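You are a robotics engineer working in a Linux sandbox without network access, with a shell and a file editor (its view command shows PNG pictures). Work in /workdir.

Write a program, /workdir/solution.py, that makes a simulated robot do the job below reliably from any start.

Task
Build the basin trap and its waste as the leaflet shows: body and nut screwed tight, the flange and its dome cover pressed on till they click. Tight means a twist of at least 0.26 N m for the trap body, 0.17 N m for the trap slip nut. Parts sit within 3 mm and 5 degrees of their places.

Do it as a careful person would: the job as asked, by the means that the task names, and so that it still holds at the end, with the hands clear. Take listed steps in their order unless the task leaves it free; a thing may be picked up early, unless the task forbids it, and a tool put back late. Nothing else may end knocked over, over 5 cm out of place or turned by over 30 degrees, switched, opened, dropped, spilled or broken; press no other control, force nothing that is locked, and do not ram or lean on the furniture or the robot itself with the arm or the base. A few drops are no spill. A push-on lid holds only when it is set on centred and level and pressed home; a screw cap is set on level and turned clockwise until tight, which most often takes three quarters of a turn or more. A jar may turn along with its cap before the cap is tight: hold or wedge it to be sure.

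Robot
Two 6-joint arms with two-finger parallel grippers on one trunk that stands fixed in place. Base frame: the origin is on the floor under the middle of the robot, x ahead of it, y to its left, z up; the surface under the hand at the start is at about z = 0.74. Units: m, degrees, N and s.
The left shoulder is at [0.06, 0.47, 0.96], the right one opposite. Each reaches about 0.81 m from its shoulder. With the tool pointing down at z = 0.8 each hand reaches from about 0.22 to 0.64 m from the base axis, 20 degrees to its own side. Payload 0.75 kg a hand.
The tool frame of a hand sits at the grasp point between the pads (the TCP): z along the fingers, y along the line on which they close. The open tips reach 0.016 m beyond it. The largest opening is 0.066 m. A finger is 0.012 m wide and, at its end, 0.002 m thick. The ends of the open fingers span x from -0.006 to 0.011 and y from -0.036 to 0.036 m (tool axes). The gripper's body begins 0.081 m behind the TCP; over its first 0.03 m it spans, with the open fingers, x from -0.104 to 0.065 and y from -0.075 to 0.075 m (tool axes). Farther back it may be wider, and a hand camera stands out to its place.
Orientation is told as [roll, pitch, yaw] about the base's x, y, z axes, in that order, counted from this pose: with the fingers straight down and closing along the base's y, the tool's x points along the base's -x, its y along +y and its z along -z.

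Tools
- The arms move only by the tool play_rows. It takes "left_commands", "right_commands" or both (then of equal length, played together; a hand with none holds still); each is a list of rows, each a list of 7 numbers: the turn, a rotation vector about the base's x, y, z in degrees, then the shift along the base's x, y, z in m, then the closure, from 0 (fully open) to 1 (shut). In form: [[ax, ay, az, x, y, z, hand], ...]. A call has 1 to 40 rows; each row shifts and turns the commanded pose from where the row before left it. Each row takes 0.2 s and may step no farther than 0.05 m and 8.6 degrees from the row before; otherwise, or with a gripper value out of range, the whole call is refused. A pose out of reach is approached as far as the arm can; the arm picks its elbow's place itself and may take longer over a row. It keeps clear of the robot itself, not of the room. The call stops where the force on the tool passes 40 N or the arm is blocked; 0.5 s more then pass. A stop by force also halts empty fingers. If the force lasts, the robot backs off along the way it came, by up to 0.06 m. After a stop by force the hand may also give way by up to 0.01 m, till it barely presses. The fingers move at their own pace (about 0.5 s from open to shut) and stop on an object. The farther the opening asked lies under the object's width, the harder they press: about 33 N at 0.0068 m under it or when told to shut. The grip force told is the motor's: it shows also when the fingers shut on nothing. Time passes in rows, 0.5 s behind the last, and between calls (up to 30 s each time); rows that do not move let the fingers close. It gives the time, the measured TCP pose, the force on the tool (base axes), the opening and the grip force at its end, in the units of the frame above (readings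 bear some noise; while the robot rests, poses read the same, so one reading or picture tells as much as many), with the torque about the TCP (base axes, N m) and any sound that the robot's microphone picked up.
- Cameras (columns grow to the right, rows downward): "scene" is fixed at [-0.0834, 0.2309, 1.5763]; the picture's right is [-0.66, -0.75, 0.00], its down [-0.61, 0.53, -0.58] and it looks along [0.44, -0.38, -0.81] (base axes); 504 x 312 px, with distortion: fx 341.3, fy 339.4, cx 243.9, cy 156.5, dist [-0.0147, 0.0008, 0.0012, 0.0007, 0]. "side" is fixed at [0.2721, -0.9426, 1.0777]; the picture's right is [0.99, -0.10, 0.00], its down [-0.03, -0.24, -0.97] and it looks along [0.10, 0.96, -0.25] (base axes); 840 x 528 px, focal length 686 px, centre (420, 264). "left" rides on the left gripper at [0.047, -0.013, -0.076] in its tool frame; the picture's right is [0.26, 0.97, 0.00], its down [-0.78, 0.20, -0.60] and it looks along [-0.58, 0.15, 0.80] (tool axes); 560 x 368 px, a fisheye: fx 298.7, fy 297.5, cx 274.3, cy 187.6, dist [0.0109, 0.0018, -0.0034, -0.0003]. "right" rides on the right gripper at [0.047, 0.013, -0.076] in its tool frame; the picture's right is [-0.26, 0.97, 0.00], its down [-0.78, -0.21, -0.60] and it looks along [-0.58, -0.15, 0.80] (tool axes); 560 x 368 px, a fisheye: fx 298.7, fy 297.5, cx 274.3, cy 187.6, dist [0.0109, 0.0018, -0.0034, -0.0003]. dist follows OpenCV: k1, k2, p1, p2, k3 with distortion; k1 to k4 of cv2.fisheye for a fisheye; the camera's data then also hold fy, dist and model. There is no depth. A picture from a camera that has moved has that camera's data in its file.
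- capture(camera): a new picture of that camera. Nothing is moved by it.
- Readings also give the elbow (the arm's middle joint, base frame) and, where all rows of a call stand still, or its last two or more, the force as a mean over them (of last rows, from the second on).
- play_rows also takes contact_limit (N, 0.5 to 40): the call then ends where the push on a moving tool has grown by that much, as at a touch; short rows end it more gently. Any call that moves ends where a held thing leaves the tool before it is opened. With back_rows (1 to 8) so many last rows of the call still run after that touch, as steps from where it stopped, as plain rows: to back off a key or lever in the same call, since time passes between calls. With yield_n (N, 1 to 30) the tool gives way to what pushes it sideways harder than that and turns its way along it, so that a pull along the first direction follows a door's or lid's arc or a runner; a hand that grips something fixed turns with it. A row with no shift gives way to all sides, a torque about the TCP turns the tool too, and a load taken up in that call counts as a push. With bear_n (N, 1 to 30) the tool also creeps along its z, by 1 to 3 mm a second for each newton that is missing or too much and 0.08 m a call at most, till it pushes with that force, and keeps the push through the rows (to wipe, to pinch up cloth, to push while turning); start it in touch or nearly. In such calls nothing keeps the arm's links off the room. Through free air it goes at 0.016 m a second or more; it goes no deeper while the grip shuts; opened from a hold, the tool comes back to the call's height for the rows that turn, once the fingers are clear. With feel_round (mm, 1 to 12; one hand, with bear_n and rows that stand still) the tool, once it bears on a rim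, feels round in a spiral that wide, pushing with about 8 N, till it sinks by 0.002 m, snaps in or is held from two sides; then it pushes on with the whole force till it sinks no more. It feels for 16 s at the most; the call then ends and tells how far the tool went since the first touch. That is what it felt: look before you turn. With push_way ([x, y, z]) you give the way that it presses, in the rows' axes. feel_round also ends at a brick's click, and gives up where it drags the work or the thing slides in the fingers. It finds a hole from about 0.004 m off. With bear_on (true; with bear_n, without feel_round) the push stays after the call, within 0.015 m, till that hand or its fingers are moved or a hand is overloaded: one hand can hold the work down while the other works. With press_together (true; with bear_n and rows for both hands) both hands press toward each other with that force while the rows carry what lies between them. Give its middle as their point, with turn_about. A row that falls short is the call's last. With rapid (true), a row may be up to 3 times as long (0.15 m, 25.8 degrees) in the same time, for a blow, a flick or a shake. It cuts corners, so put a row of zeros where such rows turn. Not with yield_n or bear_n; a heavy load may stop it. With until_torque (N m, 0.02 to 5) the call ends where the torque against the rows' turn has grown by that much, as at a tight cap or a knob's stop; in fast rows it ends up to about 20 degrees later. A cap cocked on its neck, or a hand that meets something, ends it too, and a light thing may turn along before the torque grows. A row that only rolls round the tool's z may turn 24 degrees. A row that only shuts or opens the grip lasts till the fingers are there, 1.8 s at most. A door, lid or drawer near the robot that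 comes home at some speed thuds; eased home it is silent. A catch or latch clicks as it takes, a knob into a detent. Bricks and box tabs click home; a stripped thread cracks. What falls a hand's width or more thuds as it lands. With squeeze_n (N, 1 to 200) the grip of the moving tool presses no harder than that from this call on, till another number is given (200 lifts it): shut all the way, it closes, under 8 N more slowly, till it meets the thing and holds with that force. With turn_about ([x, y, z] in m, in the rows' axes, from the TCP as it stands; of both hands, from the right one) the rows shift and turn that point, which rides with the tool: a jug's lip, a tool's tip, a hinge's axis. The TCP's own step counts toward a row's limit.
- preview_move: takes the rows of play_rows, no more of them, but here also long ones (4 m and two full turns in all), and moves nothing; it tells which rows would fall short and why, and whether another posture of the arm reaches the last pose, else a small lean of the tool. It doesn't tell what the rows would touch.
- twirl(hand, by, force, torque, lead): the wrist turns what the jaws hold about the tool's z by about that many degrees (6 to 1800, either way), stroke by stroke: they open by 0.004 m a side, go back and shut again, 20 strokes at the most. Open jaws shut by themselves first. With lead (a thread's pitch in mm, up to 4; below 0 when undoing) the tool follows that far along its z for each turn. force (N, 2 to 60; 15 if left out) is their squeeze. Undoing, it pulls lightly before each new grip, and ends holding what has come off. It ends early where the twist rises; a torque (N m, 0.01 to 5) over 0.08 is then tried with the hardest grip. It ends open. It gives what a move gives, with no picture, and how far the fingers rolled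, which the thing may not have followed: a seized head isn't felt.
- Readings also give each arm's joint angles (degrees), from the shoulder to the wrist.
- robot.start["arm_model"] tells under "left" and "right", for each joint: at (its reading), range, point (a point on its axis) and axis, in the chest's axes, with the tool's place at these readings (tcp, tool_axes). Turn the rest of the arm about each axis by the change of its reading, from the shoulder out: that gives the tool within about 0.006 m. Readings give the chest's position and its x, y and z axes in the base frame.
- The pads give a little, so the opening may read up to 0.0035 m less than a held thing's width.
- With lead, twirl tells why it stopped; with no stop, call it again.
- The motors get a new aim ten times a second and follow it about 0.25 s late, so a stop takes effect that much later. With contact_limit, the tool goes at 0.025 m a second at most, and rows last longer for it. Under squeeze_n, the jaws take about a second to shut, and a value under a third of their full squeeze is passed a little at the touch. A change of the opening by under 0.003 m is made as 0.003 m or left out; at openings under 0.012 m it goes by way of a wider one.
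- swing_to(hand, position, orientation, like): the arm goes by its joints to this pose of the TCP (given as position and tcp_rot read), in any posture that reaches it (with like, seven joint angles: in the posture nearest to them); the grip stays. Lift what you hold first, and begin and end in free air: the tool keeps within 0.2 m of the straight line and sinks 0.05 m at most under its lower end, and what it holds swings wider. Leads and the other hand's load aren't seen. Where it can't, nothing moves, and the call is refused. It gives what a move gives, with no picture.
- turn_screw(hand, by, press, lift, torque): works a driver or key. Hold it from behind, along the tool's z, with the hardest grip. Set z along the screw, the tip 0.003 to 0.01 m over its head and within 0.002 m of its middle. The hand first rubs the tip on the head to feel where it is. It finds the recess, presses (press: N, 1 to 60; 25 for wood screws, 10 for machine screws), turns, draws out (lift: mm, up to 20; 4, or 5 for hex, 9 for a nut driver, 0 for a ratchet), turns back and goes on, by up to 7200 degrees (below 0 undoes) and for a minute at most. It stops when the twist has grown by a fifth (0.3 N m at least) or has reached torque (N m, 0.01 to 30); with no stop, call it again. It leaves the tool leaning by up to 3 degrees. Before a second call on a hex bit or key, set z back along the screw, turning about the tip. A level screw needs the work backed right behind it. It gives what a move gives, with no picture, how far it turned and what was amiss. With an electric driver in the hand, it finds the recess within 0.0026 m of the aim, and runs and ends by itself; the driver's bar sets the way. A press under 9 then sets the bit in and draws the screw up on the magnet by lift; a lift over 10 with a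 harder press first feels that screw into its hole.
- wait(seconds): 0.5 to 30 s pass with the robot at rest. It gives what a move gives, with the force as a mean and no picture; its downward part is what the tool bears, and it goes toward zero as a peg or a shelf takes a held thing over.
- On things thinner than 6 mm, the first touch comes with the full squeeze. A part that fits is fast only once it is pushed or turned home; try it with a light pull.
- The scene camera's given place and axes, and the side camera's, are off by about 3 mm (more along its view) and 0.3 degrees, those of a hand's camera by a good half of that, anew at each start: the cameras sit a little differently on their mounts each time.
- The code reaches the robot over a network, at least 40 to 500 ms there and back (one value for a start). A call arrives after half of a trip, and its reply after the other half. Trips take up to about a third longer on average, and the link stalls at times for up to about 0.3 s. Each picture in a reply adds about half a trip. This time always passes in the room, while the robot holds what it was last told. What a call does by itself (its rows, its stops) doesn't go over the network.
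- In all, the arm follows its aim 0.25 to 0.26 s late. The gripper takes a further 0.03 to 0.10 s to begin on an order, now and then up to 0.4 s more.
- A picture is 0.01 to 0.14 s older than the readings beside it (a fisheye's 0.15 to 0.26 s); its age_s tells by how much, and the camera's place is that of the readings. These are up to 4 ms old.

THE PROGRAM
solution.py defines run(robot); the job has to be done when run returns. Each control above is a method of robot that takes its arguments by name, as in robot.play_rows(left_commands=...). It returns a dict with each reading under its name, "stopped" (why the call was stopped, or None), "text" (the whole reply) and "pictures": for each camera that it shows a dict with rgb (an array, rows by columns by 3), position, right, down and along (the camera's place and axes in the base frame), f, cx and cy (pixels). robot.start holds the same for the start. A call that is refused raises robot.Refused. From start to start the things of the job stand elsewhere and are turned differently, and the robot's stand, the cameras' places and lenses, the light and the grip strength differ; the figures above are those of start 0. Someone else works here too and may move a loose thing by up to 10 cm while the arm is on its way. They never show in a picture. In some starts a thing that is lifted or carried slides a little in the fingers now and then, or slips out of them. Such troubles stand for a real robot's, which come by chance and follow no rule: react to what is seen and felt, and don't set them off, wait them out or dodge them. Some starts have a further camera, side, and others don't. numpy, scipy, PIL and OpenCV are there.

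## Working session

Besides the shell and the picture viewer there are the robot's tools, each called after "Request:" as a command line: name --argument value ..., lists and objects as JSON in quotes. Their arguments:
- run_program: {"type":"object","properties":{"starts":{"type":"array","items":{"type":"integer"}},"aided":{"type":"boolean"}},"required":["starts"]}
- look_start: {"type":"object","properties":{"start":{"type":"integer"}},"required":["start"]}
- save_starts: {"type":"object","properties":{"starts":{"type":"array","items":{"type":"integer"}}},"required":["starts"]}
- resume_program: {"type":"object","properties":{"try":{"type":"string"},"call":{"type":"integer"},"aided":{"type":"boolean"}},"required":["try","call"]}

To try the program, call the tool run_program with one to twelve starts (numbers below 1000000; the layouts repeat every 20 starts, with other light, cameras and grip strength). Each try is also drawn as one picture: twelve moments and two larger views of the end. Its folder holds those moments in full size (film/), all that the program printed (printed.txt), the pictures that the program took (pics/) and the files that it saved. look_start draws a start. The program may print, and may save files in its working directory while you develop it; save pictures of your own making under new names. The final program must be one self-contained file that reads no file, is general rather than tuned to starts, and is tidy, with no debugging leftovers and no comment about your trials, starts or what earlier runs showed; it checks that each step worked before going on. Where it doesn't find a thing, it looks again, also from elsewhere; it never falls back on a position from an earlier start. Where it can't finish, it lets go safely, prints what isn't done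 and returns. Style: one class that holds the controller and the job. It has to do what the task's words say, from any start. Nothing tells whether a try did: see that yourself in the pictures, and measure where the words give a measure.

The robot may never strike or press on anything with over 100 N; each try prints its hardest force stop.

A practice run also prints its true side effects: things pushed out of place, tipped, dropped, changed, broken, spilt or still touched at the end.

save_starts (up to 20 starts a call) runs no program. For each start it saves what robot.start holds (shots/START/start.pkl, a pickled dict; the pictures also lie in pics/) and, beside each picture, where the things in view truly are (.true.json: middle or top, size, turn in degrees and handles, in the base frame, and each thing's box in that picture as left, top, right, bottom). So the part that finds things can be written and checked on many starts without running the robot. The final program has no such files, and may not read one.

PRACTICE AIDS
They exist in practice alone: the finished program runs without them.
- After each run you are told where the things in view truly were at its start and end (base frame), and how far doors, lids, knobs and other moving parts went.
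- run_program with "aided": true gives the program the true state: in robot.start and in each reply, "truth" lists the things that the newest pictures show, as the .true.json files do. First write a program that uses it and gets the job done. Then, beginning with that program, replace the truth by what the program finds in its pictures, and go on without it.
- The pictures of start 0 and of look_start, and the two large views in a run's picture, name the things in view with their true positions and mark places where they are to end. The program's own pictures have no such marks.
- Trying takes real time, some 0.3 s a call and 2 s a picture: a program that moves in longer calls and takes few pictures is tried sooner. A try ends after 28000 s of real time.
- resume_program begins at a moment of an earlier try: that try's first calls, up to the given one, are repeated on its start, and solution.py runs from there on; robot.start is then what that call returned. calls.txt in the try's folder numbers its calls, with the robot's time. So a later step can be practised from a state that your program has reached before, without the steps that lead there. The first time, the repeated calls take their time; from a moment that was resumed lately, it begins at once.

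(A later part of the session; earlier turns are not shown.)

```bash
cd /workdir && cat src/p_handling.py src/n_planning.py
```

```text
    # -------------------------------------------------------------- taking and putting

    def plan(self, part, places, most_slant, rise, wound=False):
        """The easiest way to take a part and bring it to one of some (cost, pose); None if there is none."""
        plans, name = [], part.name
        gap, but = opening_for(part), [part] * (name in WALL)
        for arm, slant, side in product(self.arms, range(-most_slant, most_slant + 1, 10),
                                        (-1, 1) if name in WALL else (0,)):
            tools = [off_floor(part.pose @ grasp(part, around, slant, side)) for around in range(0, 360, 15)]
            take = self.easiest(arm, [(25 * abs(tool[2, 1]), tool) for tool in tools if tool[2, 2] < -0.2],
                                gap, 0.02, but)
            if take:
                take.grasp = inverse(part.pose) @ take.tool
                put = self.easiest(arm, [(cost, off_floor(place @ take.grasp)) for cost, place in places],
                                   gap, rise, [part, *self.stack * (name in WALL)], wound)
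                if put:
                    plans.append((take.cost + put.cost + abs(slant) * (0.6 if name in WALL else 0.2), take))
        return min(plans, key=lambda plan: plan[0])[1] if plans else None

    def pick(self, part, take):
        """Take a part as planned and lift it. Tell whether that was done: the plan may not suit
        the part as it is seen from near."""
        arm, how = take.arm, part.how
        hovers = [self.joints(arm, backed(take.tool, distance), take.near[0]) for distance in (0.06, 0.045)]
        self.travel(arm, next(q for q in [*hovers, take.near[1]] if q is not None))
        self.set_grip(arm, FULL_GAP)
        shot = self.look(arm)
        if not self.refit(part, [shot], 7):
            raise Setback("the %s is not where it was" % part.name)
        q = self.joints(arm, part.pose @ take.grasp)
        if q is None or self.margins(arm, q, opening_for(part), [part] * (part.name in WALL)).min() < -2 * MM:
            return False
        stands_out = part.height - how.grip if take.grasp[2, 2] < 0 else how.grip
        tips_clear = min(stands_out + how.depth + 6 * MM + 0.02 * np.hypot(*take.grasp[:2, 2]), 0.03)
        self.settle(arm, backed(part.pose @ take.grasp, tips_clear), MM, 2)
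        if not self.refit(part, [self.look(arm), shot][:1 + (part.pose[2, 2] < 0.999)], 3):
            raise Setback("the %s has been moved" % part.name)
        self.set_grip(arm, opening_for(part))
        self.settle(arm, part.pose @ take.grasp, 0.7 * MM, 4)
        self.close_on(arm, part)
        arm.held, arm.hold, arm.source = part, inverse(self.tool(arm)) @ part.pose, self.tool(arm)
        arm.hold[1, 3] += (inverse(take.grasp) - arm.hold)[1] @ [0, 0, how.grip, 1]
        self.steer(arm, self.way_up(arm, arm.q, 0.025) or [take.near[2]])
        arm.over_source = arm.q
        self.check_hold(arm, self.look(arm))
        return True

    def close_on(self, arm, part):
        self.set_grip(arm, 0, part.how.squeeze)
        self.play(arm, [arm.aim] * 3)
        if not grips(arm, part):
            raise Setback("the fingers did not close on the %s as they should" % part.name)

    def let_go(self, arm, gap, distance=0.03):
        """Open the fingers where they are, and draw them back."""
        self.ease(arm)
        arm.held = None
        self.set_grip(arm, gap)
        self.draw_back(arm, distance)

    def draw_back(self, arm, distance):
        self.steer(arm, self.way_up(arm, arm.q, 0, distance) or self.way_up(arm, arm.q, 0, distance / 2) or [arm.q])

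    def bring(self, arm, places, rise, wound=False):
        """Take the held part to that far over the easiest of some (cost, pose); return that pose."""
        part = arm.held
        put = self.easiest(arm, [(cost, off_floor(place @ inverse(arm.hold))) for cost, place in places],
                           opening_for(part), rise, self.stack * (part.name in WALL), wound)
        if put is None:
            raise Setback("the %s cannot be brought to its place as it is held" % part.name)
        self.travel(arm, put.near[2])
        return put.tool @ arm.hold

    def tool_for(self, arm, foot, axis=Z):
        """The tool's pose that puts the held part's foot at a point, with its axis along a way."""
        rotation = (self.tool(arm) @ arm.hold)[:3, :3]
        return pose(foot, turn_onto(rotation[:, 2], axis) @ rotation) @ inverse(arm.hold)

    def set_down(self, arm, places):
        """Put the held part on the board, in the easiest of some (cost, pose)."""
        part, place = arm.held, self.bring(arm, places, 0.02)
        self.check_hold(arm, self.look(arm))
        goal = self.tool_for(arm, place[:3, 3], place[:3, 2])
        self.settle(arm, shifted(goal, Z * 0.006), MM, 2)
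        self.lower(arm, shifted(goal, -Z * 1.5 * MM), 3)
        self.let_go(arm, opening_for(part))
        self.set_grip(arm, FULL_GAP)
        if not self.refit(part, [self.look(arm)], 4):
            raise Setback("the %s did not stay where it was put" % part.name)

    def board_spots(self, margin):
        spots = FIELD[::3, ::3, 0].reshape(-1, 3) * [1, 1, 0]
        return spots[beyond_board(spots) < -margin]

    def reaches(self, spots):
        """How far spots lie from each shoulder, as seen from above."""
        return np.array([np.linalg.norm((spots - self.shoulder(arm))[:, :2], axis=1) for arm in self.arms])

    def off_platform(self, spots):
        return off_platform(carry(inverse(base_pose(HANDS[0], self.arms[0].errors)), spots))

    def free_spots(self, part, radius, suits=lambda spot: True):
        """For each hand a few empty spots of the board, away from the site and within easy reach, as (cost, spot)."""
        spots, chosen = self.board_spots(min(radius, 0.03) + 0.008), []
        others = self.parts_but(part) + self.fixtures
        room = np.min([distance_to(spots + Z * height, others) for height in (0.003, 0.03)], 0) - radius
        crowding = 500 * np.maximum(0.04 - room, 0) + 500 * np.maximum(0.07 - self.off_platform(spots), 0)
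        crowding[(room < 0.01) | (np.linalg.norm(spots - self.site, axis=1) < radius + 0.085)] = np.inf
        for reach in self.reaches(spots):
            costs, own = crowding + 300 * np.maximum(reach - 0.47, 0), []
            while len(own) < 4 and costs.min() < 80:
                cost, spot = costs.min(), spots[costs.argmin()]
                costs[np.linalg.norm(spots - spot, axis=1) < 0.05] = np.inf
                own += [(cost, spot)] if suits(spot) else []
            chosen += own
        return chosen

    def upright_places(self, part, *suits):
        radius = np.linalg.norm(part.skin[:, :2], axis=1).max()
        spots = self.free_spots(part, min(radius, 0.04), *suits)
        return [(cost, place) for cost, spot in spots for place in all_round(spot)
                if self.room(carry(shifted(place, Z * 0.01), part.skin), part).min() > 0.007]

    def lying_places(self, part):
        """Places for a part to lie with its top toward a shoulder, from where it can be stood up."""
        rotation = part.pose[:3, :3]
        if abs(rotation[2, 2]) > 0.5:
            rotation = turn(X * LYING.get(part.name, 90))
        places = []
        for cost, spot in self.free_spots(part, part.height / 2):
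            homeward = min((self.shoulder(arm) - spot for arm in self.arms), key=np.linalg.norm)
            for swing in range(-90, 91, 15):
                yaw = bearing(homeward) - bearing(rotation[:, 2]) + swing
                place = shifted(rested(part, turn(Z * yaw) @ rotation), spot)
                if self.room(carry(shifted(place, Z * 0.01), part.skin), part).min() > 0.005:
                    places.append((cost + abs(swing) / 3, place))
        return places

    def restage(self, part, suits=lambda spot: True):
        """Stand a part upright on a free spot, best on one that suits what is to come. If no hand can,
        lay it so that one can next time. The pipe may have either end up. Tell whether a way was found."""
        self.park_both()
        usual, upturned = part.how, part.pose[2, 2] < -0.7
        holds = [(usual, 120)] * (not upturned) + [(BY_THE_FOOT.get(part.name, usual), 160)]
        wishes = (lambda part: self.upright_places(part, suits), self.upright_places, self.lying_places)
        ends = [part.pose] + [part.pose @ pose(Z * part.height, turn(X * 180))] * (part.name == "pipe")
        for (part.how, most_slant), places_for, part.pose in product(holds, wishes, ends):
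            places = places_for(part)
            take = self.plan(part, places, most_slant, 0.02)
            if take:
                if self.pick(part, take):
                    self.set_down(take.arm, places)
                break
        part.how = usual
        return take is not None

    def make_room(self, part):
        """Move away one of the loose parts that crowd a part; tell whether a way was found."""
        skin = carry(part.pose, part.skin)
        crowd = [(distance_to(skin, [other]).min(), other.name) for other in self.parts_but(part, *self.stack)
                 if other.height > 0.01]
        return any(self.restage(self.parts[name], lambda spot: distance_to(spot[None], [part])[0] > 0.1)
                   for distance, name in sorted(crowd) if distance < 0.06)

    def fetch(self, part, places, rise, wound=False):
        """Take a part so that it can go to one of some places, moving it first if need be; return the arm."""
        def suits(spot):
            stand_in = new_part(part.name, pose(spot))
            return self.plan(stand_in, places, stand_in.how.slant, rise, wound) is not None

        for _ in range(6):
            self.park_both()
            take = self.plan(part, places, part.how.slant, rise, wound)
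            if take:
                if self.pick(part, take):
                    return take.arm
            elif not (self.restage(part, suits) or self.make_room(part)):
                break
        raise Setback("found no way to take the %s" % part.name)

    # -------------------------------------------------------------- finding the way

    def other(self, arm):
        return self.arms[arm is self.arms[0]]

    def shoulder(self, arm):
        return carry(base_pose(arm.name, arm.errors), SHOULDER[arm.name])

    def parts_but(self, *but):
        return [part for part in self.parts.values() if not any(part is one for one in but)]

    def cloud(self, arm, q, gap):
        """Points on a hand and its forearm, and the room that each of them needs."""
        tool = self.tool(arm, q)
        elbow = carry(base_pose(arm.name, arm.errors), elbow_at(arm.name, q))
        forearm = np.linspace(elbow, carry(tool, -Z * HAND_LENGTH), 8)
        return np.vstack([hand_points(tool, gap), forearm]), np.r_[HAND_MARGIN, [0.045] * 8]

    def room(self, points, *but):
        """Distance of points from the table and all that lies on it."""
        centre = points.mean(0)
        span = np.linalg.norm(points - centre, axis=1).max() + 0.12
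        near = [part for part in self.parts_but(*but) + self.fixtures
                if np.linalg.norm(part.pose[:3, 3] - centre) < span]
        return np.min([points[:, 2] - floor_under(points) - self.unknown_height,
                       off_leaflet(points, self.leaflet), distance_to(points, near)], 0)

    def margins(self, arm, q, gap, but=(), load=False):
        """The room that each point of a hand, and of its load, has to spare at these joint angles."""
        points, needs = self.cloud(arm, q, gap)
        if load:
            points = np.vstack([points, carry(self.tool(arm, q) @ arm.hold, arm.held.skin)])
            needs = np.r_[needs, np.zeros(len(arm.held.skin))]
        other = self.other(arm)
        theirs, their_needs = self.cloud(other, other.q, other.gap)
        apart, index = cKDTree(theirs).query(points, distance_upper_bound=0.12)
        apart -= np.r_[their_needs, 0][index] + 0.004
        own = off_platform(carry(inverse(base_pose(arm.name, arm.errors)), points))
        return np.min([self.room(points, arm.held, *but), apart, own], 0) - needs

    def clearance(self, arm, q):
        return self.margins(arm, q, arm.gap, load=bool(arm.held)).min()

    def way_up(self, arm, q, rise, back=0.0):
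        """Joint angles that raise the tool and back it off, drawing it in as far as the arm's length asks."""
        tool = shifted(backed(self.tool(arm, q), back), Z * rise)
        wrist = carry(tool, -Z * HAND_LENGTH) - self.shoulder(arm)
        excess = np.linalg.norm(wrist[:2]) - np.sqrt(max(0.598**2 - wrist[2]**2, 0))
        return self.line(arm, q, shifted(tool, -unit(wrist * [1, 1, 0]) * max(excess, 0)), 0.03) if rise + back else []

    def route(self, arm, goal, detours=0):
        """The lowest clear path to joint angles: direct, by way of home or by one of some random
        detours. None if there is none."""
        least = min(self.clearance(arm, arm.q), self.clearance(arm, goal))
        need = min(0.015, 0.7 * least - MM, least - MM) - 0.003 * (detours > 0)
        level = self.tool(arm, goal)[2, 3] - self.tool(arm)[2, 3]
        rises = [(0, 0)] + [(rise + max(level, 0), rise + max(-level, 0)) for rise in (0, 0.04, 0.09, 0.15, 0.22)]
        ends = [(self.way_up(arm, arm.q, first, back), self.way_up(arm, goal, last, back))
                for back in (0, 0.06) for first, last in rises]
        asides = filter(allowed, [end + self.chance.normal(0, 15, 6) for end in [arm.q, goal] * detours])
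        for via, (out, into) in product([[], [HOME], *([aside] for aside in asides)], ends):
            if out is None or into is None:
                continue
            stops = [[arm.q, *out][-1], *via, [goal, *into][-1]]
            over = sum((self.between(arm, a, b) for a, b in zip(stops, stops[1:])), [])
            path = out + over + [goal, *into][::-1][1:]
            if all(self.clearance(arm, q) > need for q in path) and \
                    all(self.clearance(arm, (a + b) / 2) > need for a, b in zip([arm.q, *path], path)):
                return path
        return None

    def travel(self, arm, goal):
        """Go to joint angles round whatever is in the way, swinging by the joints through a straight wrist."""
        if np.abs(goal - arm.q).max() < 1:
            return
        path = self.route(arm, goal) or self.route(arm, goal, 40)
        if path is None:
            raise Setback("found no clear way for the %s hand" % arm.name)
        for bend, stretch in groupby((q for q in path if abs(q[4]) > STRAIGHT_WRIST), lambda q: np.sign(q[4])):
            stretch = list(stretch)
            if bend != np.sign(arm.q[4]):
                self.swing(arm, stretch[0])
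            self.steer(arm, stretch)

    def strain(self, q):
        """How awkward a posture is: near a straight elbow or wrist, or a joint's limit."""
        spare = np.minimum(q - JOINT_LOW, JOINT_HIGH - q).min()
        wrist = max(30 - abs(q[4]), 0) + 10 * (q[4] < 0) + (abs(q[3]) + abs(q[5])) / 40
        return max(50 - q[2], 0) + max(12 - spare, 0) + wrist

    def easiest(self, arm, options, gap, rise=0.0, but=(), wound=False):
        """Of some (cost, tool pose), the one that is least awkward and least crowded, with room
        to back off and to rise; None if none is clear. Wound, the wrist can turn far clockwise."""
        ranked, best = [], None
        for cost, tool in options:
            q = self.joints(arm, tool, HOME)
            near = q is not None and [q, *(self.joints(arm, there, q) for there in
                                           (backed(tool, 0.03), shifted(tool, Z * rise)))]
            if near and all(at is not None for at in near):
                cost += max(map(self.strain, near)) + wound * (MIRROR[arm.name] * q[5] + 160) / 4
                ranked.append(SimpleNamespace(cost=cost, arm=arm, tool=tool, near=near))
        for option in sorted(ranked, key=lambda option: option.cost):
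            if best and best.cost < option.cost + 0.5 * best.crowding:
                break
            margins = np.concatenate([self.margins(arm, q, gap, but) for q in option.near[:2]])
            option.crowding = 300 * np.linalg.norm(np.maximum(0.008 - margins, 0))
            option.cost += option.crowding + 3000 * max(0.002 - margins.min(), 0)
            if margins.min() > -MM and (best is None or option.cost < best.cost):
                best = option
        return best

    def viewpoint(self, arm, target, distance, lean, heading, either_way=False):
        """Joint angles from which a hand sees a point, as nearly as may be from that far, at that
        lean and along that heading; None if it can't see the point at all."""
        options, own = [], bearing(target - self.shoulder(arm))
        sight = arm.mount[:3, :3] @ unit(np.array([0, -0.27, 1]))
        for swing, tip, scale in product(range(-90, 91, 15), (-15, 0, 15, 30, 45, 60), (1, 1.2, 1.5, 1.9)):
            axes = tool_axes(own + swing, tip)
            q = self.joints(arm, pose(target - axes @ (arm.mount[:3, 3] + sight * distance * scale), axes), HOME)
            if q is not None:
                askew = abs(wrap(2 * (own + swing - heading)) / 2 if either_way else wrap(own + swing - heading))
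                options.append((40 * scale + abs(tip - lean) / 2 + askew / 3 + self.strain(q) / 4, q))
        others = [part for part in self.parts.values() if distance_to(target[None], [part])[0] > 0.02]
        for _, q in sorted(options, key=lambda option: option[0])[:120]:
            eye = true_camera(arm, arm.errors, q)[:3, 3]
            if not hidden(target[None], eye, others)[0] and self.clearance(arm, q) > 0.018 and self.route(arm, q):
                return q
        return None

    def park(self, arm):
        """Send a hand home. Over many rows, or at a stop, the motors' aim strays from what is known of it."""
        self.travel(arm, HOME)
        if arm.rows > 100:
            self.swing(arm, HOME)

    def park_both(self):
        """Send both hands home, first the one that has a clear way."""
        for arm in sorted(self.arms, key=lambda arm: self.route(arm, HOME) is None):
            self.park(arm)
```

```bash
cd /workdir && cat src/q_job.py src/z_run.py
```

```text
    # -------------------------------------------------------------- the job

    def in_the_way(self, site):
        """The loose parts that lie too near a site; the seal is gone before the stack grows."""
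        return [part for part in self.parts_but(*self.stack) if part.name != "bowl" and
                distance_to(site + np.outer([0.005, 0.04], Z), [part]).min() < (0.04 if part.name == "seal" else 0.075)]

    def choose_site(self):
        """The spot of the board where one hand can work upright, the other can help, and little is in the way."""
        bowl = self.parts["bowl"]
        spots = self.board_spots(0.04)
        if bowl.pose[2, 2] > 0.999 and beyond_board(bowl.pose[:3, 3]) < -0.035:
            spots = np.vstack([spots, bowl.pose[:3, 3] * [1, 1, 0]])
        spots = spots[(distance_to(spots + Z * 0.003, self.fixtures) > 0.04) & (self.off_platform(spots) > 0.05)]
        near, far = np.sort(self.reaches(spots), 0)
        costs = 1500 * np.maximum(near - 0.52, 0) + 1000 * np.maximum(far - 0.56, 0) + 30 * far
        costs += 6 * (np.linalg.norm(spots - bowl.pose[:3, 3], axis=1) > 0.002)
        costs += [7 * len(self.in_the_way(spot)) for spot in spots]
        return spots[costs.argmin()]

    def clear_site(self):
        for _ in range(8):
            if not any(self.restage(part) for part in self.in_the_way(self.site)):
                break
        if self.in_the_way(self.site):
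            raise Setback("the site could not be cleared")

    def place_bowl(self, bowl):
        self.site = self.choose_site()
        self.clear_site()
        if np.linalg.norm(bowl.pose[:3, 3] - self.site) > 0.004:
            places = [(0, place) for place in all_round(self.site)]
            self.set_down(self.fetch(bowl, places, 0.02), places)
        if bowl.pose[2, 2] < 0.999:
            raise Setback("the bowl does not stand level")
        self.stack = [bowl]

    def sight(self, arm):
        """See with both hands how the held part lies against the one that it goes onto."""
        part, base = arm.held, self.parts[RECIPES[self.step].onto]
        shots = [self.look(arm), self.look(self.other(arm))]
        self.check_hold(arm, shots[0])
        self.square_up()
        if self.find_stack(shots) < 0.03:
            raise Setback("the stack is not where it was")
        lean = {"pipe": 2 * ("nut" not in self.done), "basket": 1}.get(base.name, 0)
        freedom = play_of(base, [1, 1, 0.3], [lean, lean, 0], centre=base.pose[:3, 3])
        others = self.parts_but(part, base)
        seek(base, shots, [part, *others], freedom, 12)
        polish([(part, self.hold_freedom(arm, 0.5)), (base, freedom)], shots, others, MM)
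        arm.hold = inverse(shots[0].tool) @ part.pose

    def mount(self, part):
        """Fetch a part and lower it into or over the stack; return the arm, which still holds it."""
        how, wound = part.how, part.name == "body"
        hover = max(how.meets, self.stack_top())
        rise = hover + 0.014 - how.freed
        arm = self.fetch(part, [(0, place) for place in all_round(self.on_axis(how.freed))], rise, wound)
        self.offered = part.name
        self.bring(arm, [(0, place) for place in all_round(self.on_axis(how.freed))], rise, wound)
        self.watch(arm, hover)
        self.sight(arm)
        for miss in [0 * Z, 0 * Z, *circle(6) * 0.6 * MM, *circle(6) * 1.2 * MM]:
            self.settle(arm, self.tool_for(arm, self.on_axis(hover + 0.005)), MM, 2)
            self.sight(arm)
            self.settle(arm, self.tool_for(arm, self.on_axis(how.meets + 0.004) + miss), 1.2 * MM, 3)
            self.dip(arm, carry(arm.hold, Z * (hover - how.meets)), self.on_axis(hover) + miss,
                     min(how.meets - how.freed, 0.004))
            self.lower(arm, self.tool_for(arm, self.on_axis(how.freed) + miss), 9)
            self.sight(arm)
            height = part.pose[2, 3]
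            aside = np.linalg.norm(part.pose[:3, 3] - self.on_axis(height))
            leeway = 7 if height < how.meets - 0.004 else 1.2 if part.name == "seal" else 2
            if height < max(how.freed + 0.002, how.meets - 0.006) and aside < leeway * MM:
                return arm
        raise Setback("the %s would not go on" % part.name)

    def push_home(self, part, across=None):
        """Push a part down the stack with both fingertips, till it clicks or gives no more; return the arm."""
        how, gap = part.how, PUSH_GAP[part.name]
        self.park_both()

        def touching(axes):
            return np.array([PAD_MIDDLE + 0.006 * np.clip(-axes[2, 0] / 0.15, -1, 1) * (gap > 0), 0, TIP])

        def tips_at(height, axes):
            return pose(self.on_axis(height) - axes @ touching(axes), axes)

        top = self.stack_top()
        start = top + 0.005
        tools = [(0.5 * abs(slant) + (0 if across is None else 30 * abs(slanted(around, 0)[:, 1] @ across)),
                  tips_at(start, slanted(around, slant)))
                 for around in range(0, 360, 15) for slant in (-20, -10, 0, 10, 20)]
        push = min(filter(None, (self.easiest(arm, tools, gap, but=self.stack) for arm in self.arms)),
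                   key=lambda option: option.cost, default=None)
        if push is None:
            raise Setback("no hand can press on the %s" % part.name)
        arm, axes = push.arm, push.tool[:3, :3]
        self.travel(arm, push.near[1])
        self.find_stack([self.look(arm)])
        self.set_grip(arm, gap)
        self.settle(arm, tips_at(start, axes), 1.2 * MM, 3)
        self.dip(arm, touching(axes), self.on_axis(top), 0.002)
        most, past = (36, 0.005) if part.name in CLICKING else (30 if part.name == "seal" else 15, 0.5 * MM)
        self.lower(arm, tips_at(how.seat + part.height - past, axes), most, lambda: part.name in self.clicked)
        self.ease(arm)
        self.draw_back(arm, start - carry(self.tool(arm), touching(axes))[2] + 0.02)
        self.set_grip(arm, FULL_GAP)
        return arm

    def seat(self, part, arm):
        """Push a part that is on the stack till it is home, turning the hand from one push to the next."""
        across = None
        for pushes in range(5):
            if part.name in self.clicked:
                return
            leeway = (-np.inf, 0, 1, 1.5, 1.8)[pushes] if part.name in CLICKING else (1.8, 1.8, 4, 4.5, 4.5)[pushes]
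            if self.inspect(arm, part) < leeway * MM:
                return
            arm = self.push_home(part, across)
            across = self.tool(arm)[:3, 1]
        raise Setback("the %s would not go home" % part.name)

    def take_hold(self, part):
        """Grip a threaded part from straight above, with the wrist wound back; return the arm."""
        gap, foot = part.how.width + 0.012, self.stack[0].pose[:3, 3]
        arm = min(self.arms, key=lambda arm: np.linalg.norm(foot - self.shoulder(arm)))
        self.park(self.other(arm))

        def grip_at(axes):
            return pose(self.stack[0].pose[:3, 3] * [1, 1, 0] + Z * part.pose[2, 3], axes) @ grasp(part, 0)

        take = self.easiest(arm, [(0, shifted(grip_at(turn(Z * yaw)), Z * 0.005)) for yaw in range(0, 360, 10)],
                            gap, wound=True)
        if take is None:
            raise Setback("no hand can turn the %s" % part.name)
        self.set_grip(arm, gap)
        self.travel(arm, take.near[0])
        shot = self.look(arm)
        self.find_stack([shot], 2)
        freedom = play_of(part, [0.5, 0.5, 2], [1, 1, 0])
        seek(part, [shot], self.parts_but(part), freedom, 12)
        polish([(part, freedom)], [shot], self.parts_but(part))
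        self.settle(arm, grip_at(take.tool[:3, :3] @ FINGERS_DOWN), 0.6 * MM, 4)
        self.close_on(arm, part)
        return arm

    def follow_thread(self, part, turned_by):
        """Note that a part has been screwed on by an angle."""
        foot = self.stack[0].pose[:3, 3]
        part.pose = turned(part.pose, turn(-Z * turned_by), foot)
        part.pose[2, 3] = max(part.pose[2, 3] - PITCH * turned_by / 360, foot[2] + part.how.seat)

    def stroke(self, arm, part):
        """Turn a gripped part clockwise as far as the wrist goes. While the thread runs freely,
        pressing down keeps the bowl from turning along."""
        axis, start, done = self.stack[0].pose[:3, 3], self.tool(arm), 0
        start = turned(start, turn_onto(start[:3, 2], -Z), carry(start, Z * TIP))
        while wrist_room(arm) > 10:
            step, sunk, path = min(45, wrist_room(arm)), self.tool(arm)[2, 3] - start[2, 3], [arm.q]
            for angle_on in np.linspace(0, step, int(step / 8) + 2)[1:]:
                goal = turned(start, turn(-Z * (done + angle_on)), axis)
                path.append(self.joints(arm, shifted(goal, Z * (sunk - PITCH * angle_on / 360)), path[-1]))
                if path[-1] is None:
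                    raise Setback("the hand cannot follow the %s round" % part.name)
            self.steer(arm, path[1:], False, -Z * 18)
            self.follow_thread(part, step)
            done += step

    def lift_stack(self, arm, height):
        """Raise the stack, which a hand grips by a threaded part, to that height over the board."""
        self.lifter, before = arm, self.tool(arm)
        self.go(arm, shifted(before, Z * (height - self.stack[0].pose[2, 3])), free=False)
        move_along(self.stack, shifted(self.stack[0].pose, (self.tool(arm) - before)[:3, 3]))

    def stand_stack(self):
        """Lower the lifted stack till the board bears it."""
        arm, self.lifter, place = self.lifter, None, self.stack[0].pose
        standing = shifted(self.tool(arm), -Z * place[2, 3])
        move_along(self.stack, pose(carry(standing, Z * 0.01) * [1, 1, 0], place[:3, :3]))
        self.settle(arm, shifted(standing, Z * 0.01), MM, 3)
        self.lower(arm, shifted(standing, -Z * 3 * MM), 9)

    def brace(self, arm):
        """Lift the stack till the other hand has room to hold the bowl from the side, and hold it."""
        helper, bowl = self.other(arm), self.stack[0]

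        def grip_at(held):
            return shifted(pose(bowl.pose[:3, 3]) @ held, -Z * 0.009)

        for height in (0.055, 0.08, 0.11):
            self.lift_stack(arm, height)
            take = self.easiest(helper, [(0, grip_at(grasp(bowl, around, slant))) for around in range(0, 360, 10)
                                         for slant in (-90, -80, -70)], FULL_GAP)
            if take and (height > 0.1 or take.crowding < 8 and self.route(helper, take.near[1])):
                break
        else:
            raise Setback("no hand can hold the bowl")
        held = inverse(grip_at(np.eye(4))) @ take.tool
        self.set_grip(helper, FULL_GAP)
        self.travel(helper, take.near[1])
        if self.find_stack([self.look(helper)], 4) < 0.02:
            raise Setback("the lifted stack is not where it should be")
        self.settle(helper, backed(grip_at(held), 0.025), MM, 2)
        if self.settle(helper, grip_at(held), 0.7 * MM, 4) > 2.5 * MM:
            raise Setback("the fingers would not go round the bowl")
        self.close_on(helper, bowl)

    def twist(self, arm, readings):
        """The twist (N m) with which a hand turns clockwise, as the mean of some readings."""
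        twists = [self.reply[arm.name + "_torque"][2]]
        while len(twists) < readings:
            self.play(arm, [arm.aim])
            twists.append(self.reply[arm.name + "_torque"][2])
        return np.mean(twists)

    def wind(self, arm, part):
        """Turn a gripped part by the wrist alone, in steps that shrink as the twist grows, since the
        thread may end hard; tell whether it came tight. The wrist's own friction adds to the readings."""
        twist, enough = 0, TIGHT[part.name] + 0.15
        while wrist_room(arm) > 3:
            step = np.clip((enough - twist) / 0.15 + 0.4, 0.7, 2)
            self.play(arm, [arm.aim + np.eye(6)[5] * MIRROR[arm.name] * step])
            self.follow_thread(part, step)
            twist = self.twist(arm, 1)
            if twist > enough and self.twist(arm, 4) > enough - 0.02:
                return True
        return False

    def tighten(self, arm, part):
        """Turn a gripped part while the other hand holds the bowl; tell whether it came tight."""
        self.brace(arm)
        tight = self.wind(arm, part)
        self.ease(arm)
        self.let_go(self.other(arm), FULL_GAP, 0.05)
        self.park(self.other(arm))
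        self.stand_stack()
        return tight

    def screw(self, part, arm=None):
        """Screw a part down till it is tight, beginning with the arm that holds it, if one does."""
        for grips_made in range(9):
            arm = arm or self.take_hold(part)
            self.park(self.other(arm))
            arm.held, tight = None, False
            if part.pose[2, 3] - part.how.seat > (2 if grips_made < 6 else 4) * MM:
                self.stroke(arm, part)
            else:
                tight = self.tighten(arm, part)
            self.let_go(arm, part.how.width + 0.012, 0.04 if tight else 0.006)
            if tight:
                shots = [self.look(arm), *self.watch(arm, part.pose[2, 3] + part.height)]
                self.search_stack(shots, 2, 0.008)
                if self.height_over_seat(part, shots) > 3 * MM:
                    raise Setback("the %s is stiff, but not home" % part.name)
                return
            arm = None
        raise Setback("the %s would not come tight" % part.name)

    def build_in(self, name):
        """Do one step of the leaflet, from however far it has got."""
        if name not in self.parts:
            raise Setback("the %s is not to be seen" % name)
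        part, arm = self.parts[name], self.arms[1]
        if name == "bowl":
            return self.place_bowl(part)
        self.site = self.stack[0].pose[:3, 3] * [1, 1, 0]
        if part is not self.stack[-1]:
            arm = self.mount(part)
            self.stack.append(part)
            if name == "body":
                return self.screw(part, arm)
            self.let_go(arm, opening_for(part))
            self.set_grip(arm, FULL_GAP)
        if name in TIGHT:
            self.inspect(arm, part)
            self.screw(part)
        else:
            self.seat(part, arm)
        return None

    def put_back(self, arm):
        """Take a held part back to where it was picked up."""
        self.steer(arm, self.way_up(arm, arm.q, 0.02) or [arm.q])
        self.travel(arm, arm.over_source)
        self.settle(arm, shifted(arm.source, Z * 0.012), MM, 2)
        self.offered = None
        self.lower(arm, arm.source, 3)

    def free_hand(self, arm):
        """Put down what a hand holds, or let it go where it is already on the stack; then draw back."""
        part = arm.held
        if arm is self.lifter:
            self.stand_stack()
        elif part and arm.gap < 0.25 * part.how.width:
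            del self.parts[part.name]
        elif part and not (self.stack and distance_to(part.pose[None, :3, 3], self.stack)[0] < -4 * MM):
            self.put_back(arm)
        arm.held = None
        if np.abs(arm.q - HOME).max() > 3:
            self.ease(arm)
            self.set_grip(arm, min(arm.gap + 0.009, FULL_GAP))
            self.draw_back(arm, 0.04)
        self.set_grip(arm, FULL_GAP)
        self.park(arm)

    def free_hands(self):
        """Empty both hands and send them home, first the one that only looks on."""
        def lateness(arm):
            return bool(arm.held) or arm is self.lifter, -self.clearance(arm, arm.q)

        for arm in sorted(self.arms, key=lateness):
            self.free_hand(arm)

    def work(self):
        """Find the things and do the steps that are left."""
        if self.leaflet is None:
            shots = self.survey()
            self.leaflet = find_leaflet(shots)
            self.take_stock(shots)
        else:
            self.free_hands()
            self.take_stock()
        self.carry_on()

    def carry_on(self):
        for self.step in RECIPES:
            if self.step not in self.done:
                self.build_in(self.step)
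                self.done.append(self.step)
                self.square_up()
        self.park_both()

    def build(self):
        """Do the job, starting afresh from a look round after each setback, refused call or failed fit."""
        setbacks = Counter()
        while setbacks[self.step] < 8:
            try:
                return self.work()
            except Exception as setback:
                print("Setback:", setback)
                setbacks[self.step] += 1
        with suppress(Exception):
            self.free_hands()
        print("Not done:", ", ".join(name for name in RECIPES if name not in self.done))
        return None


def run(robot):
    TrapBuilder(robot).build()
```

```bash
cd /workdir && cat src/o_stock.py src/g_recipes.py
```

```text
    # -------------------------------------------------------------- keeping track of the parts

    def view(self, arm, *wish):
        """Go to a viewpoint and look; a list of that one shot, or of none if there is no such place."""
        q = self.viewpoint(arm, *wish)
        if q is None:
            return []
        self.travel(arm, q)
        return [self.look(arm)]

    def look_round(self, spots):
        """Shots of some spots by both hands, from above the height of anything that lies about."""
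        shots, self.unknown_height = [], 0.115
        try:
            for arm in self.arms:
                for point, swing in spots(MIRROR[arm.name]):
                    swing += self.chance.uniform(-25, 25)
                    shots += self.view(arm, point, 0.27, 10, bearing(point - self.shoulder(arm)) + swing)
                self.park(arm)
        finally:
            self.unknown_height = 0.0
        return shots

    def take_stock(self, shots=()):
        """Find every part anew. Where one is in doubt, look at its likeliest places again."""
        shots = [*shots, *self.look_round(
            lambda side: [(np.array([x, side * y, 0]), side * swing) for x, y, swing in OVERVIEW])]
        if self.stack:
            self.stack = [part for part in self.stack if part.name in self.done]
            self.parts = {part.name: part for part in self.stack}
            self.square_up()
            self.search_stack(shots, 5, 0.02)
        doubts = self.find_loose_parts(shots)
        if doubts:
            shots += self.look_round(lambda side: [(point, swing) for point in doubts for swing in (-45, 45)
                                                   if side * point[1] < 0.1])
            self.find_loose_parts(shots)
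        if self.offered and self.offered not in self.done:
            self.find_offered_part()

    def find_offered_part(self):
        """Unless the present step's part plainly lies loose, look for it on the stack from near."""
        loose, seat = self.parts.get(self.step), RECIPES[self.step].seat
        if loose and loose.worth > 0.2 and self.step not in self.clicked:
            return
        part = self.parts[self.step] = new_part(self.step, pose(self.on_axis(seat + 0.01)))
        target, shots = self.on_axis(seat + part.height), []
        for arm in self.arms:
            shots += self.view(arm, target, 0.18, 40, bearing(target - self.shoulder(arm)))
            self.park(arm)
        self.find_stack(shots)
        if self.step == "body":
            find_spout(part, shots, self.parts_but(part))
        if self.step in self.clicked:
            self.stack.append(part)
        elif not self.find_on_stack(part, shots):
            del self.parts[self.step]
            self.parts.update({self.step: loose} if loose else {})

    def find_loose_parts(self, shots):
        """Look for each part that is not built in, first where it last was and then everywhere;
        return the places that are in doubt."""
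        hull, vacant = hull_of(shots, self.leaflet)
        self.parts, doubts = {part.name: part for part in self.stack}, []
        for everywhere, name in product((False, True), sorted(SEARCH_ORDER, key=lambda name: name == self.offered)):
            if name in self.parts:
                continue
            part, found, filled = new_part(name), self.parts_but(), hull[..., HUES.get(name, GREY)]
            last = [self.known[name]] if name in self.known and name != self.offered else []
            guesses = [known.pose for known in last]
            if everywhere:
                free = vacant & (distance_to(FIELD[:, :, 3].reshape(-1, 3), found).reshape(vacant.shape) > 0.008)
                guesses += (guess_by_spot if name in COMPACT else guess_by_shape)(part, filled, free)
            part.worth = find_part(part, guesses, shots, filled, found, self.leaflet)
            if part.worth > 0.15 and (everywhere or np.linalg.norm(middle_of(part) - middle_of(*last)) < 4 * MM):
                self.parts[name] = self.known[name] = part
            elif everywhere:
                doubts += map(middle_of, last + [part] * bool(part.worth))
                self.parts.update({name: part} if part.worth > 0.1 else {})
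        return doubts

    def refit(self, part, shots, shift):
        """Fit a loose part anew within some millimetres of its known place; tell whether it is there.
        Seen from its end, a lying part hardly shows how it is turned, so what is known of that counts."""
        others, known = self.parts_but(part), part.pose
        seek(part, shots, others, sliding(part, shift, 8), 22)
        trials = [(come_to_rest(part, shots, others), part.pose)]
        if abs(known[2, 2]) < 0.9:
            part.pose = known
            seek(part, shots, others, play_of(part, [shift, shift, 2], [0, 0, 0]), 22)
            polish([(part, tumbling(part, 2, 1))], shots, others)
            trials.append((agreement(part, shots, others) + 0.07, part.pose))
        part.pose = max(trials, key=lambda trial: trial[0])[1]
        return is_seen(part, shots, others)

    def hold_freedom(self, arm, scale):
        """How a held part may lie in the fingers: a pinched ring droops, any part pivots on the pads."""
        part, tool = arm.held, self.tool(arm)
        pivot = carry(tool, [PAD_MIDDLE, 0, TIP - part.how.depth])
        turns = [6 * scale if part.name in WALL else 1.5, 4 * scale, 3 * (part.name == "body")]
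        return play_of(part, [2 * scale, 1, 2 * scale], turns, tool[:3, :3], pivot)

    def check_hold(self, arm, shot):
        """See how the held part lies in the fingers now."""
        part, trials = arm.held, []
        if not grips(arm, part):
            raise Setback("the %s is not in the hand as it should be" % part.name)
        for scale in (1, 2.5, 6):
            part.pose = shot.tool @ arm.hold
            seek(part, [shot], [], self.hold_freedom(arm, scale), int(10 + 8 * scale))
            seek(part, [shot], [], self.hold_freedom(arm, 0.7), 10)
            polish([(part, self.hold_freedom(arm, 0.7))], [shot], [])
            trials.append((agreement(part, [shot], []) - 0.012 * scale, part.pose))
        part.pose = max(trials, key=lambda trial: trial[0])[1]
        arm.hold = inverse(shot.tool) @ part.pose

    def find_stack(self, shots, shift=3):
        """Fit the stack as one within some millimetres of its known place, as the first shot has it.
        The other shots are made to agree with that."""
        whole, others = joined(self.stack), self.parts_but(*self.stack)
        twist = 6 * ("body" in [part.name for part in self.stack])
        for share in (1, 0.3):
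            seek(whole, shots, others, play_of(whole, [shift * share] * 2 + [0], [0, 0, twist * share]), 8 + 2 * shift)
        polish([(whole, play_of(whole, [2, 2, 0], [0, 0, twist / 3]))], shots, others, MM)
        move_along(self.stack, whole.pose)
        return agreement(whole, shots, others)

    def search_stack(self, shots, steps, pitch):
        """Find the stack and its spout within so many steps of its known place, or raise a setback."""
        whole, trials = joined(self.stack), []
        start, body = whole.pose, self.parts.get("body")
        for x, y in product(np.arange(-steps, steps + 1) * pitch, repeat=2):
            whole.pose = shifted(start, [x, y, 0])
            near = shots if len(shots) < 4 else nearest_shots(shots, whole.pose[:3, 3], 4)
            score = seek(whole, near, [], play_of(whole, [0.55 * pitch / MM] * 2 + [0], [0, 0, 0]), 18)
            trials.append((score + 0.02 * (x == y == 0), whole.pose, near))
        _, whole.pose, near = max(trials, key=lambda trial: trial[0])
        move_along(self.stack, whole.pose)
        if any(part is body for part in self.stack):
            find_spout(body, near, self.parts_but(body))
        if self.find_stack(near) < 0.05:
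            raise Setback("the stack is not to be seen")

    def square_up(self):
        """Think of the built parts as being home, on the bowl's axis."""
        foot = self.stack[0].pose[:3, 3] * [1, 1, 0]
        for part in self.stack:
            if part.name in self.done:
                part.pose = pose(foot + Z * part.how.seat, turn(Z * bearing(part.pose[:3, 0])))

    def on_axis(self, height):
        """The point at that height on the axis of the part that the present step's part goes onto."""
        base = self.parts[RECIPES[self.step].onto].pose
        return carry(base, Z * (height - base[2, 3]) / base[2, 2])

    def stack_top(self):
        return max(part.pose[2, 3] + part.height for part in self.stack)

    def find_on_stack(self, part, shots):
        """Look for a part along the stack. Count it to the stack if it is there, and tell whether it is."""
        self.stack = [other for other in self.stack if other is not part]
        how, trials, others = part.how, [], self.parts_but(part)
        rotation = turn(Z * bearing(part.pose[:3, 0]))
        for height in np.arange(how.seat, max(how.meets, how.freed) + 4 * MM, 3 * MM):
            part.pose = pose(self.on_axis(height), rotation)
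            seek(part, shots, others, play_of(part, [1.5, 1.5, 2], [4, 4, 15 * (part.name == "body")]), 12)
            polish([(part, tumbling(part, 1, 3))], shots, others)
            trials.append((agreement(part, shots, others), part.pose))
        for _, part.pose in sorted(trials, key=lambda trial: -trial[0])[:4]:
            if is_seen(part, shots, others):
                self.stack.append(part)
                return True
        return False

    def watch(self, arm, height):
        """Have the other hand look at the stack at that height, across this hand's own view."""
        watcher, target = self.other(arm), self.stack[0].pose[:3, 3] + Z * height
        return self.view(watcher, target, 0.16, 50, bearing(self.tool(arm)[:3, 1]), True)

    def height_over_seat(self, part, shots):
        """How far a part on the stack is from home, its lean counted in."""
        if not self.find_on_stack(part, shots):
            raise Setback("the %s is not on the stack" % part.name)
        rim = carry(part.pose, circle(12) * part.pieces[0].tubes[0, 1])
        return (rim[:, 2].max() + part.pose[2, 3]) / 2 - part.how.seat

    def inspect(self, arm, part):
        """See with both hands where a part has got to on the stack; return how far it is from home."""
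        shots = [self.look(arm), *self.watch(arm, part.how.seat + part.height)]
        self.stack = [other for other in self.stack if other is not part]
        self.find_stack(shots)
        return self.height_over_seat(part, shots)


# ------------------------------------------------------------------ how each part is handled

def recipe(onto, squeeze, slant, *millimetres):
    names = ("grip", "depth", "width", "meets", "freed", "seat")
    return SimpleNamespace(onto=onto, squeeze=squeeze, slant=slant, **dict(zip(names, np.array(millimetres) * MM)))


# In the leaflet's order: the part that it goes onto, the squeeze (N), the most that the hand may
# slant against its axis; in mm the height of the grip on it, how far the tips reach past that and
# its width there; then the height of its foot where it meets the stack, is let go and is home.
RECIPES = {
    "bowl": recipe(None, 200, 40, 28, 8, 56.4, 0, 0, 0),
    "seal": recipe("bowl", 15, 10, 2, 2.5, 3.9, 51, 51.5, 36),
    "body": recipe("bowl", 200, 0, 76, 6, 40.6, 50, 48.5, 40),
    "pipe": recipe("body", 25, 30, 92, 6, 32, 122, 67, 66),
    "washer": recipe("pipe", 15, 20, 5, 2, 3.8, 171, 168, 122),
    "ring": recipe("pipe", 12, 20, 1.5, 3, 40.6, 171, 160, 129),
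    "nut": recipe("pipe", 200, 20, 14, 6, 51, 150, 142, 112),
    "flange": recipe("pipe", 25, 20, 44.5, 7.5, 58.4, 171, 157, 155),
    "basket": recipe("flange", 15, 30, 31, 5, 11.6, 201, 180, 177),
    "dome": recipe("basket", 20, 20, 4.5, 3.5, 51.8, 215, 208.5, 207),
}
# Where their usual grip is out of reach, these are moved by their foot.
BY_THE_FOOT = {"body": recipe(None, 200, 0, 8, 6, 58.4), "nut": recipe(None, 25, 0, 6, 5, 51),
               "flange": recipe(None, 25, 0, 10, 6, 37.6)}
# The soft rings are pinched by their wall, at this radius, so that they stay round.
WALL = {"seal": 26.6 * MM, "washer": 18.1 * MM}
# The twist (N m) at which a thread is tight, and the threads' pitch.
TIGHT, PITCH = {"body": 0.26, "nut": 0.17}, 3 * MM
CLICKING = ("flange", "dome")
# The opening with which the fingertips push a part home.
PUSH_GAP = {"seal": 51.5 * MM, "pipe": 27.5 * MM, "washer": 34.5 * MM, "ring": 34.5 * MM,
            "flange": 44 * MM, "basket": 0.0, "dome": 0.0}
FULL_GAP, TIP, PAD_MIDDLE = 66 * MM, 16 * MM, 3.5 * MM


def slanted(around, slant):
    """Axes of a tool that comes down a part's axis, slanted about the line on which it closes."""
    return turn(Z * around) @ turn(Y * slant) @ FINGERS_DOWN


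def grasp(part, around, slant=0, side=0):
    """The tool's pose in a part's frame. A threaded part is held on the axis of the wrist."""
    axes = slanted(around, slant)
    held_at = [0 if part.name in TIGHT else PAD_MIDDLE, side * WALL.get(part.name, 0), TIP - part.how.depth]
    return pose(Z * part.how.grip - axes @ held_at, axes)


def opening_for(part):
    return min(part.how.width + (9 if part.name in WALL else 16) * MM, FULL_GAP)


def grips(arm, part):
    """Whether the fingers stand as far apart as they do on this part; they and their pads give."""
    return 0.88 * part.how.width - 2.5 * MM < arm.gap < part.how.width + (1 if part.name in WALL else 3) * MM


def wrist_room(arm):
    """How much farther the wrist can turn clockwise."""
    return 160 - MIRROR[arm.name] * arm.q[5]


def backed(tool, distance):
    return shifted(tool, -tool[:3, 2] * distance)


def off_floor(tool):
    """The tool's pose, raised by a little if its fingertips would reach into what lies flat under a thin part."""
    tips = carry(tool, FINGER[0, [[1, 3, 0], [2, 3, 0]]])
    return shifted(tool, Z * np.clip(np.max(floor_under(tips) - tips[:, 2]), 0, 0.003))


def all_round(point, rotation=np.eye(3)):
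    """A pose at a point, turned every way about the vertical."""
    return [pose(point, turn(Z * yaw) @ rotation) for yaw in range(0, 360, 15)]
```

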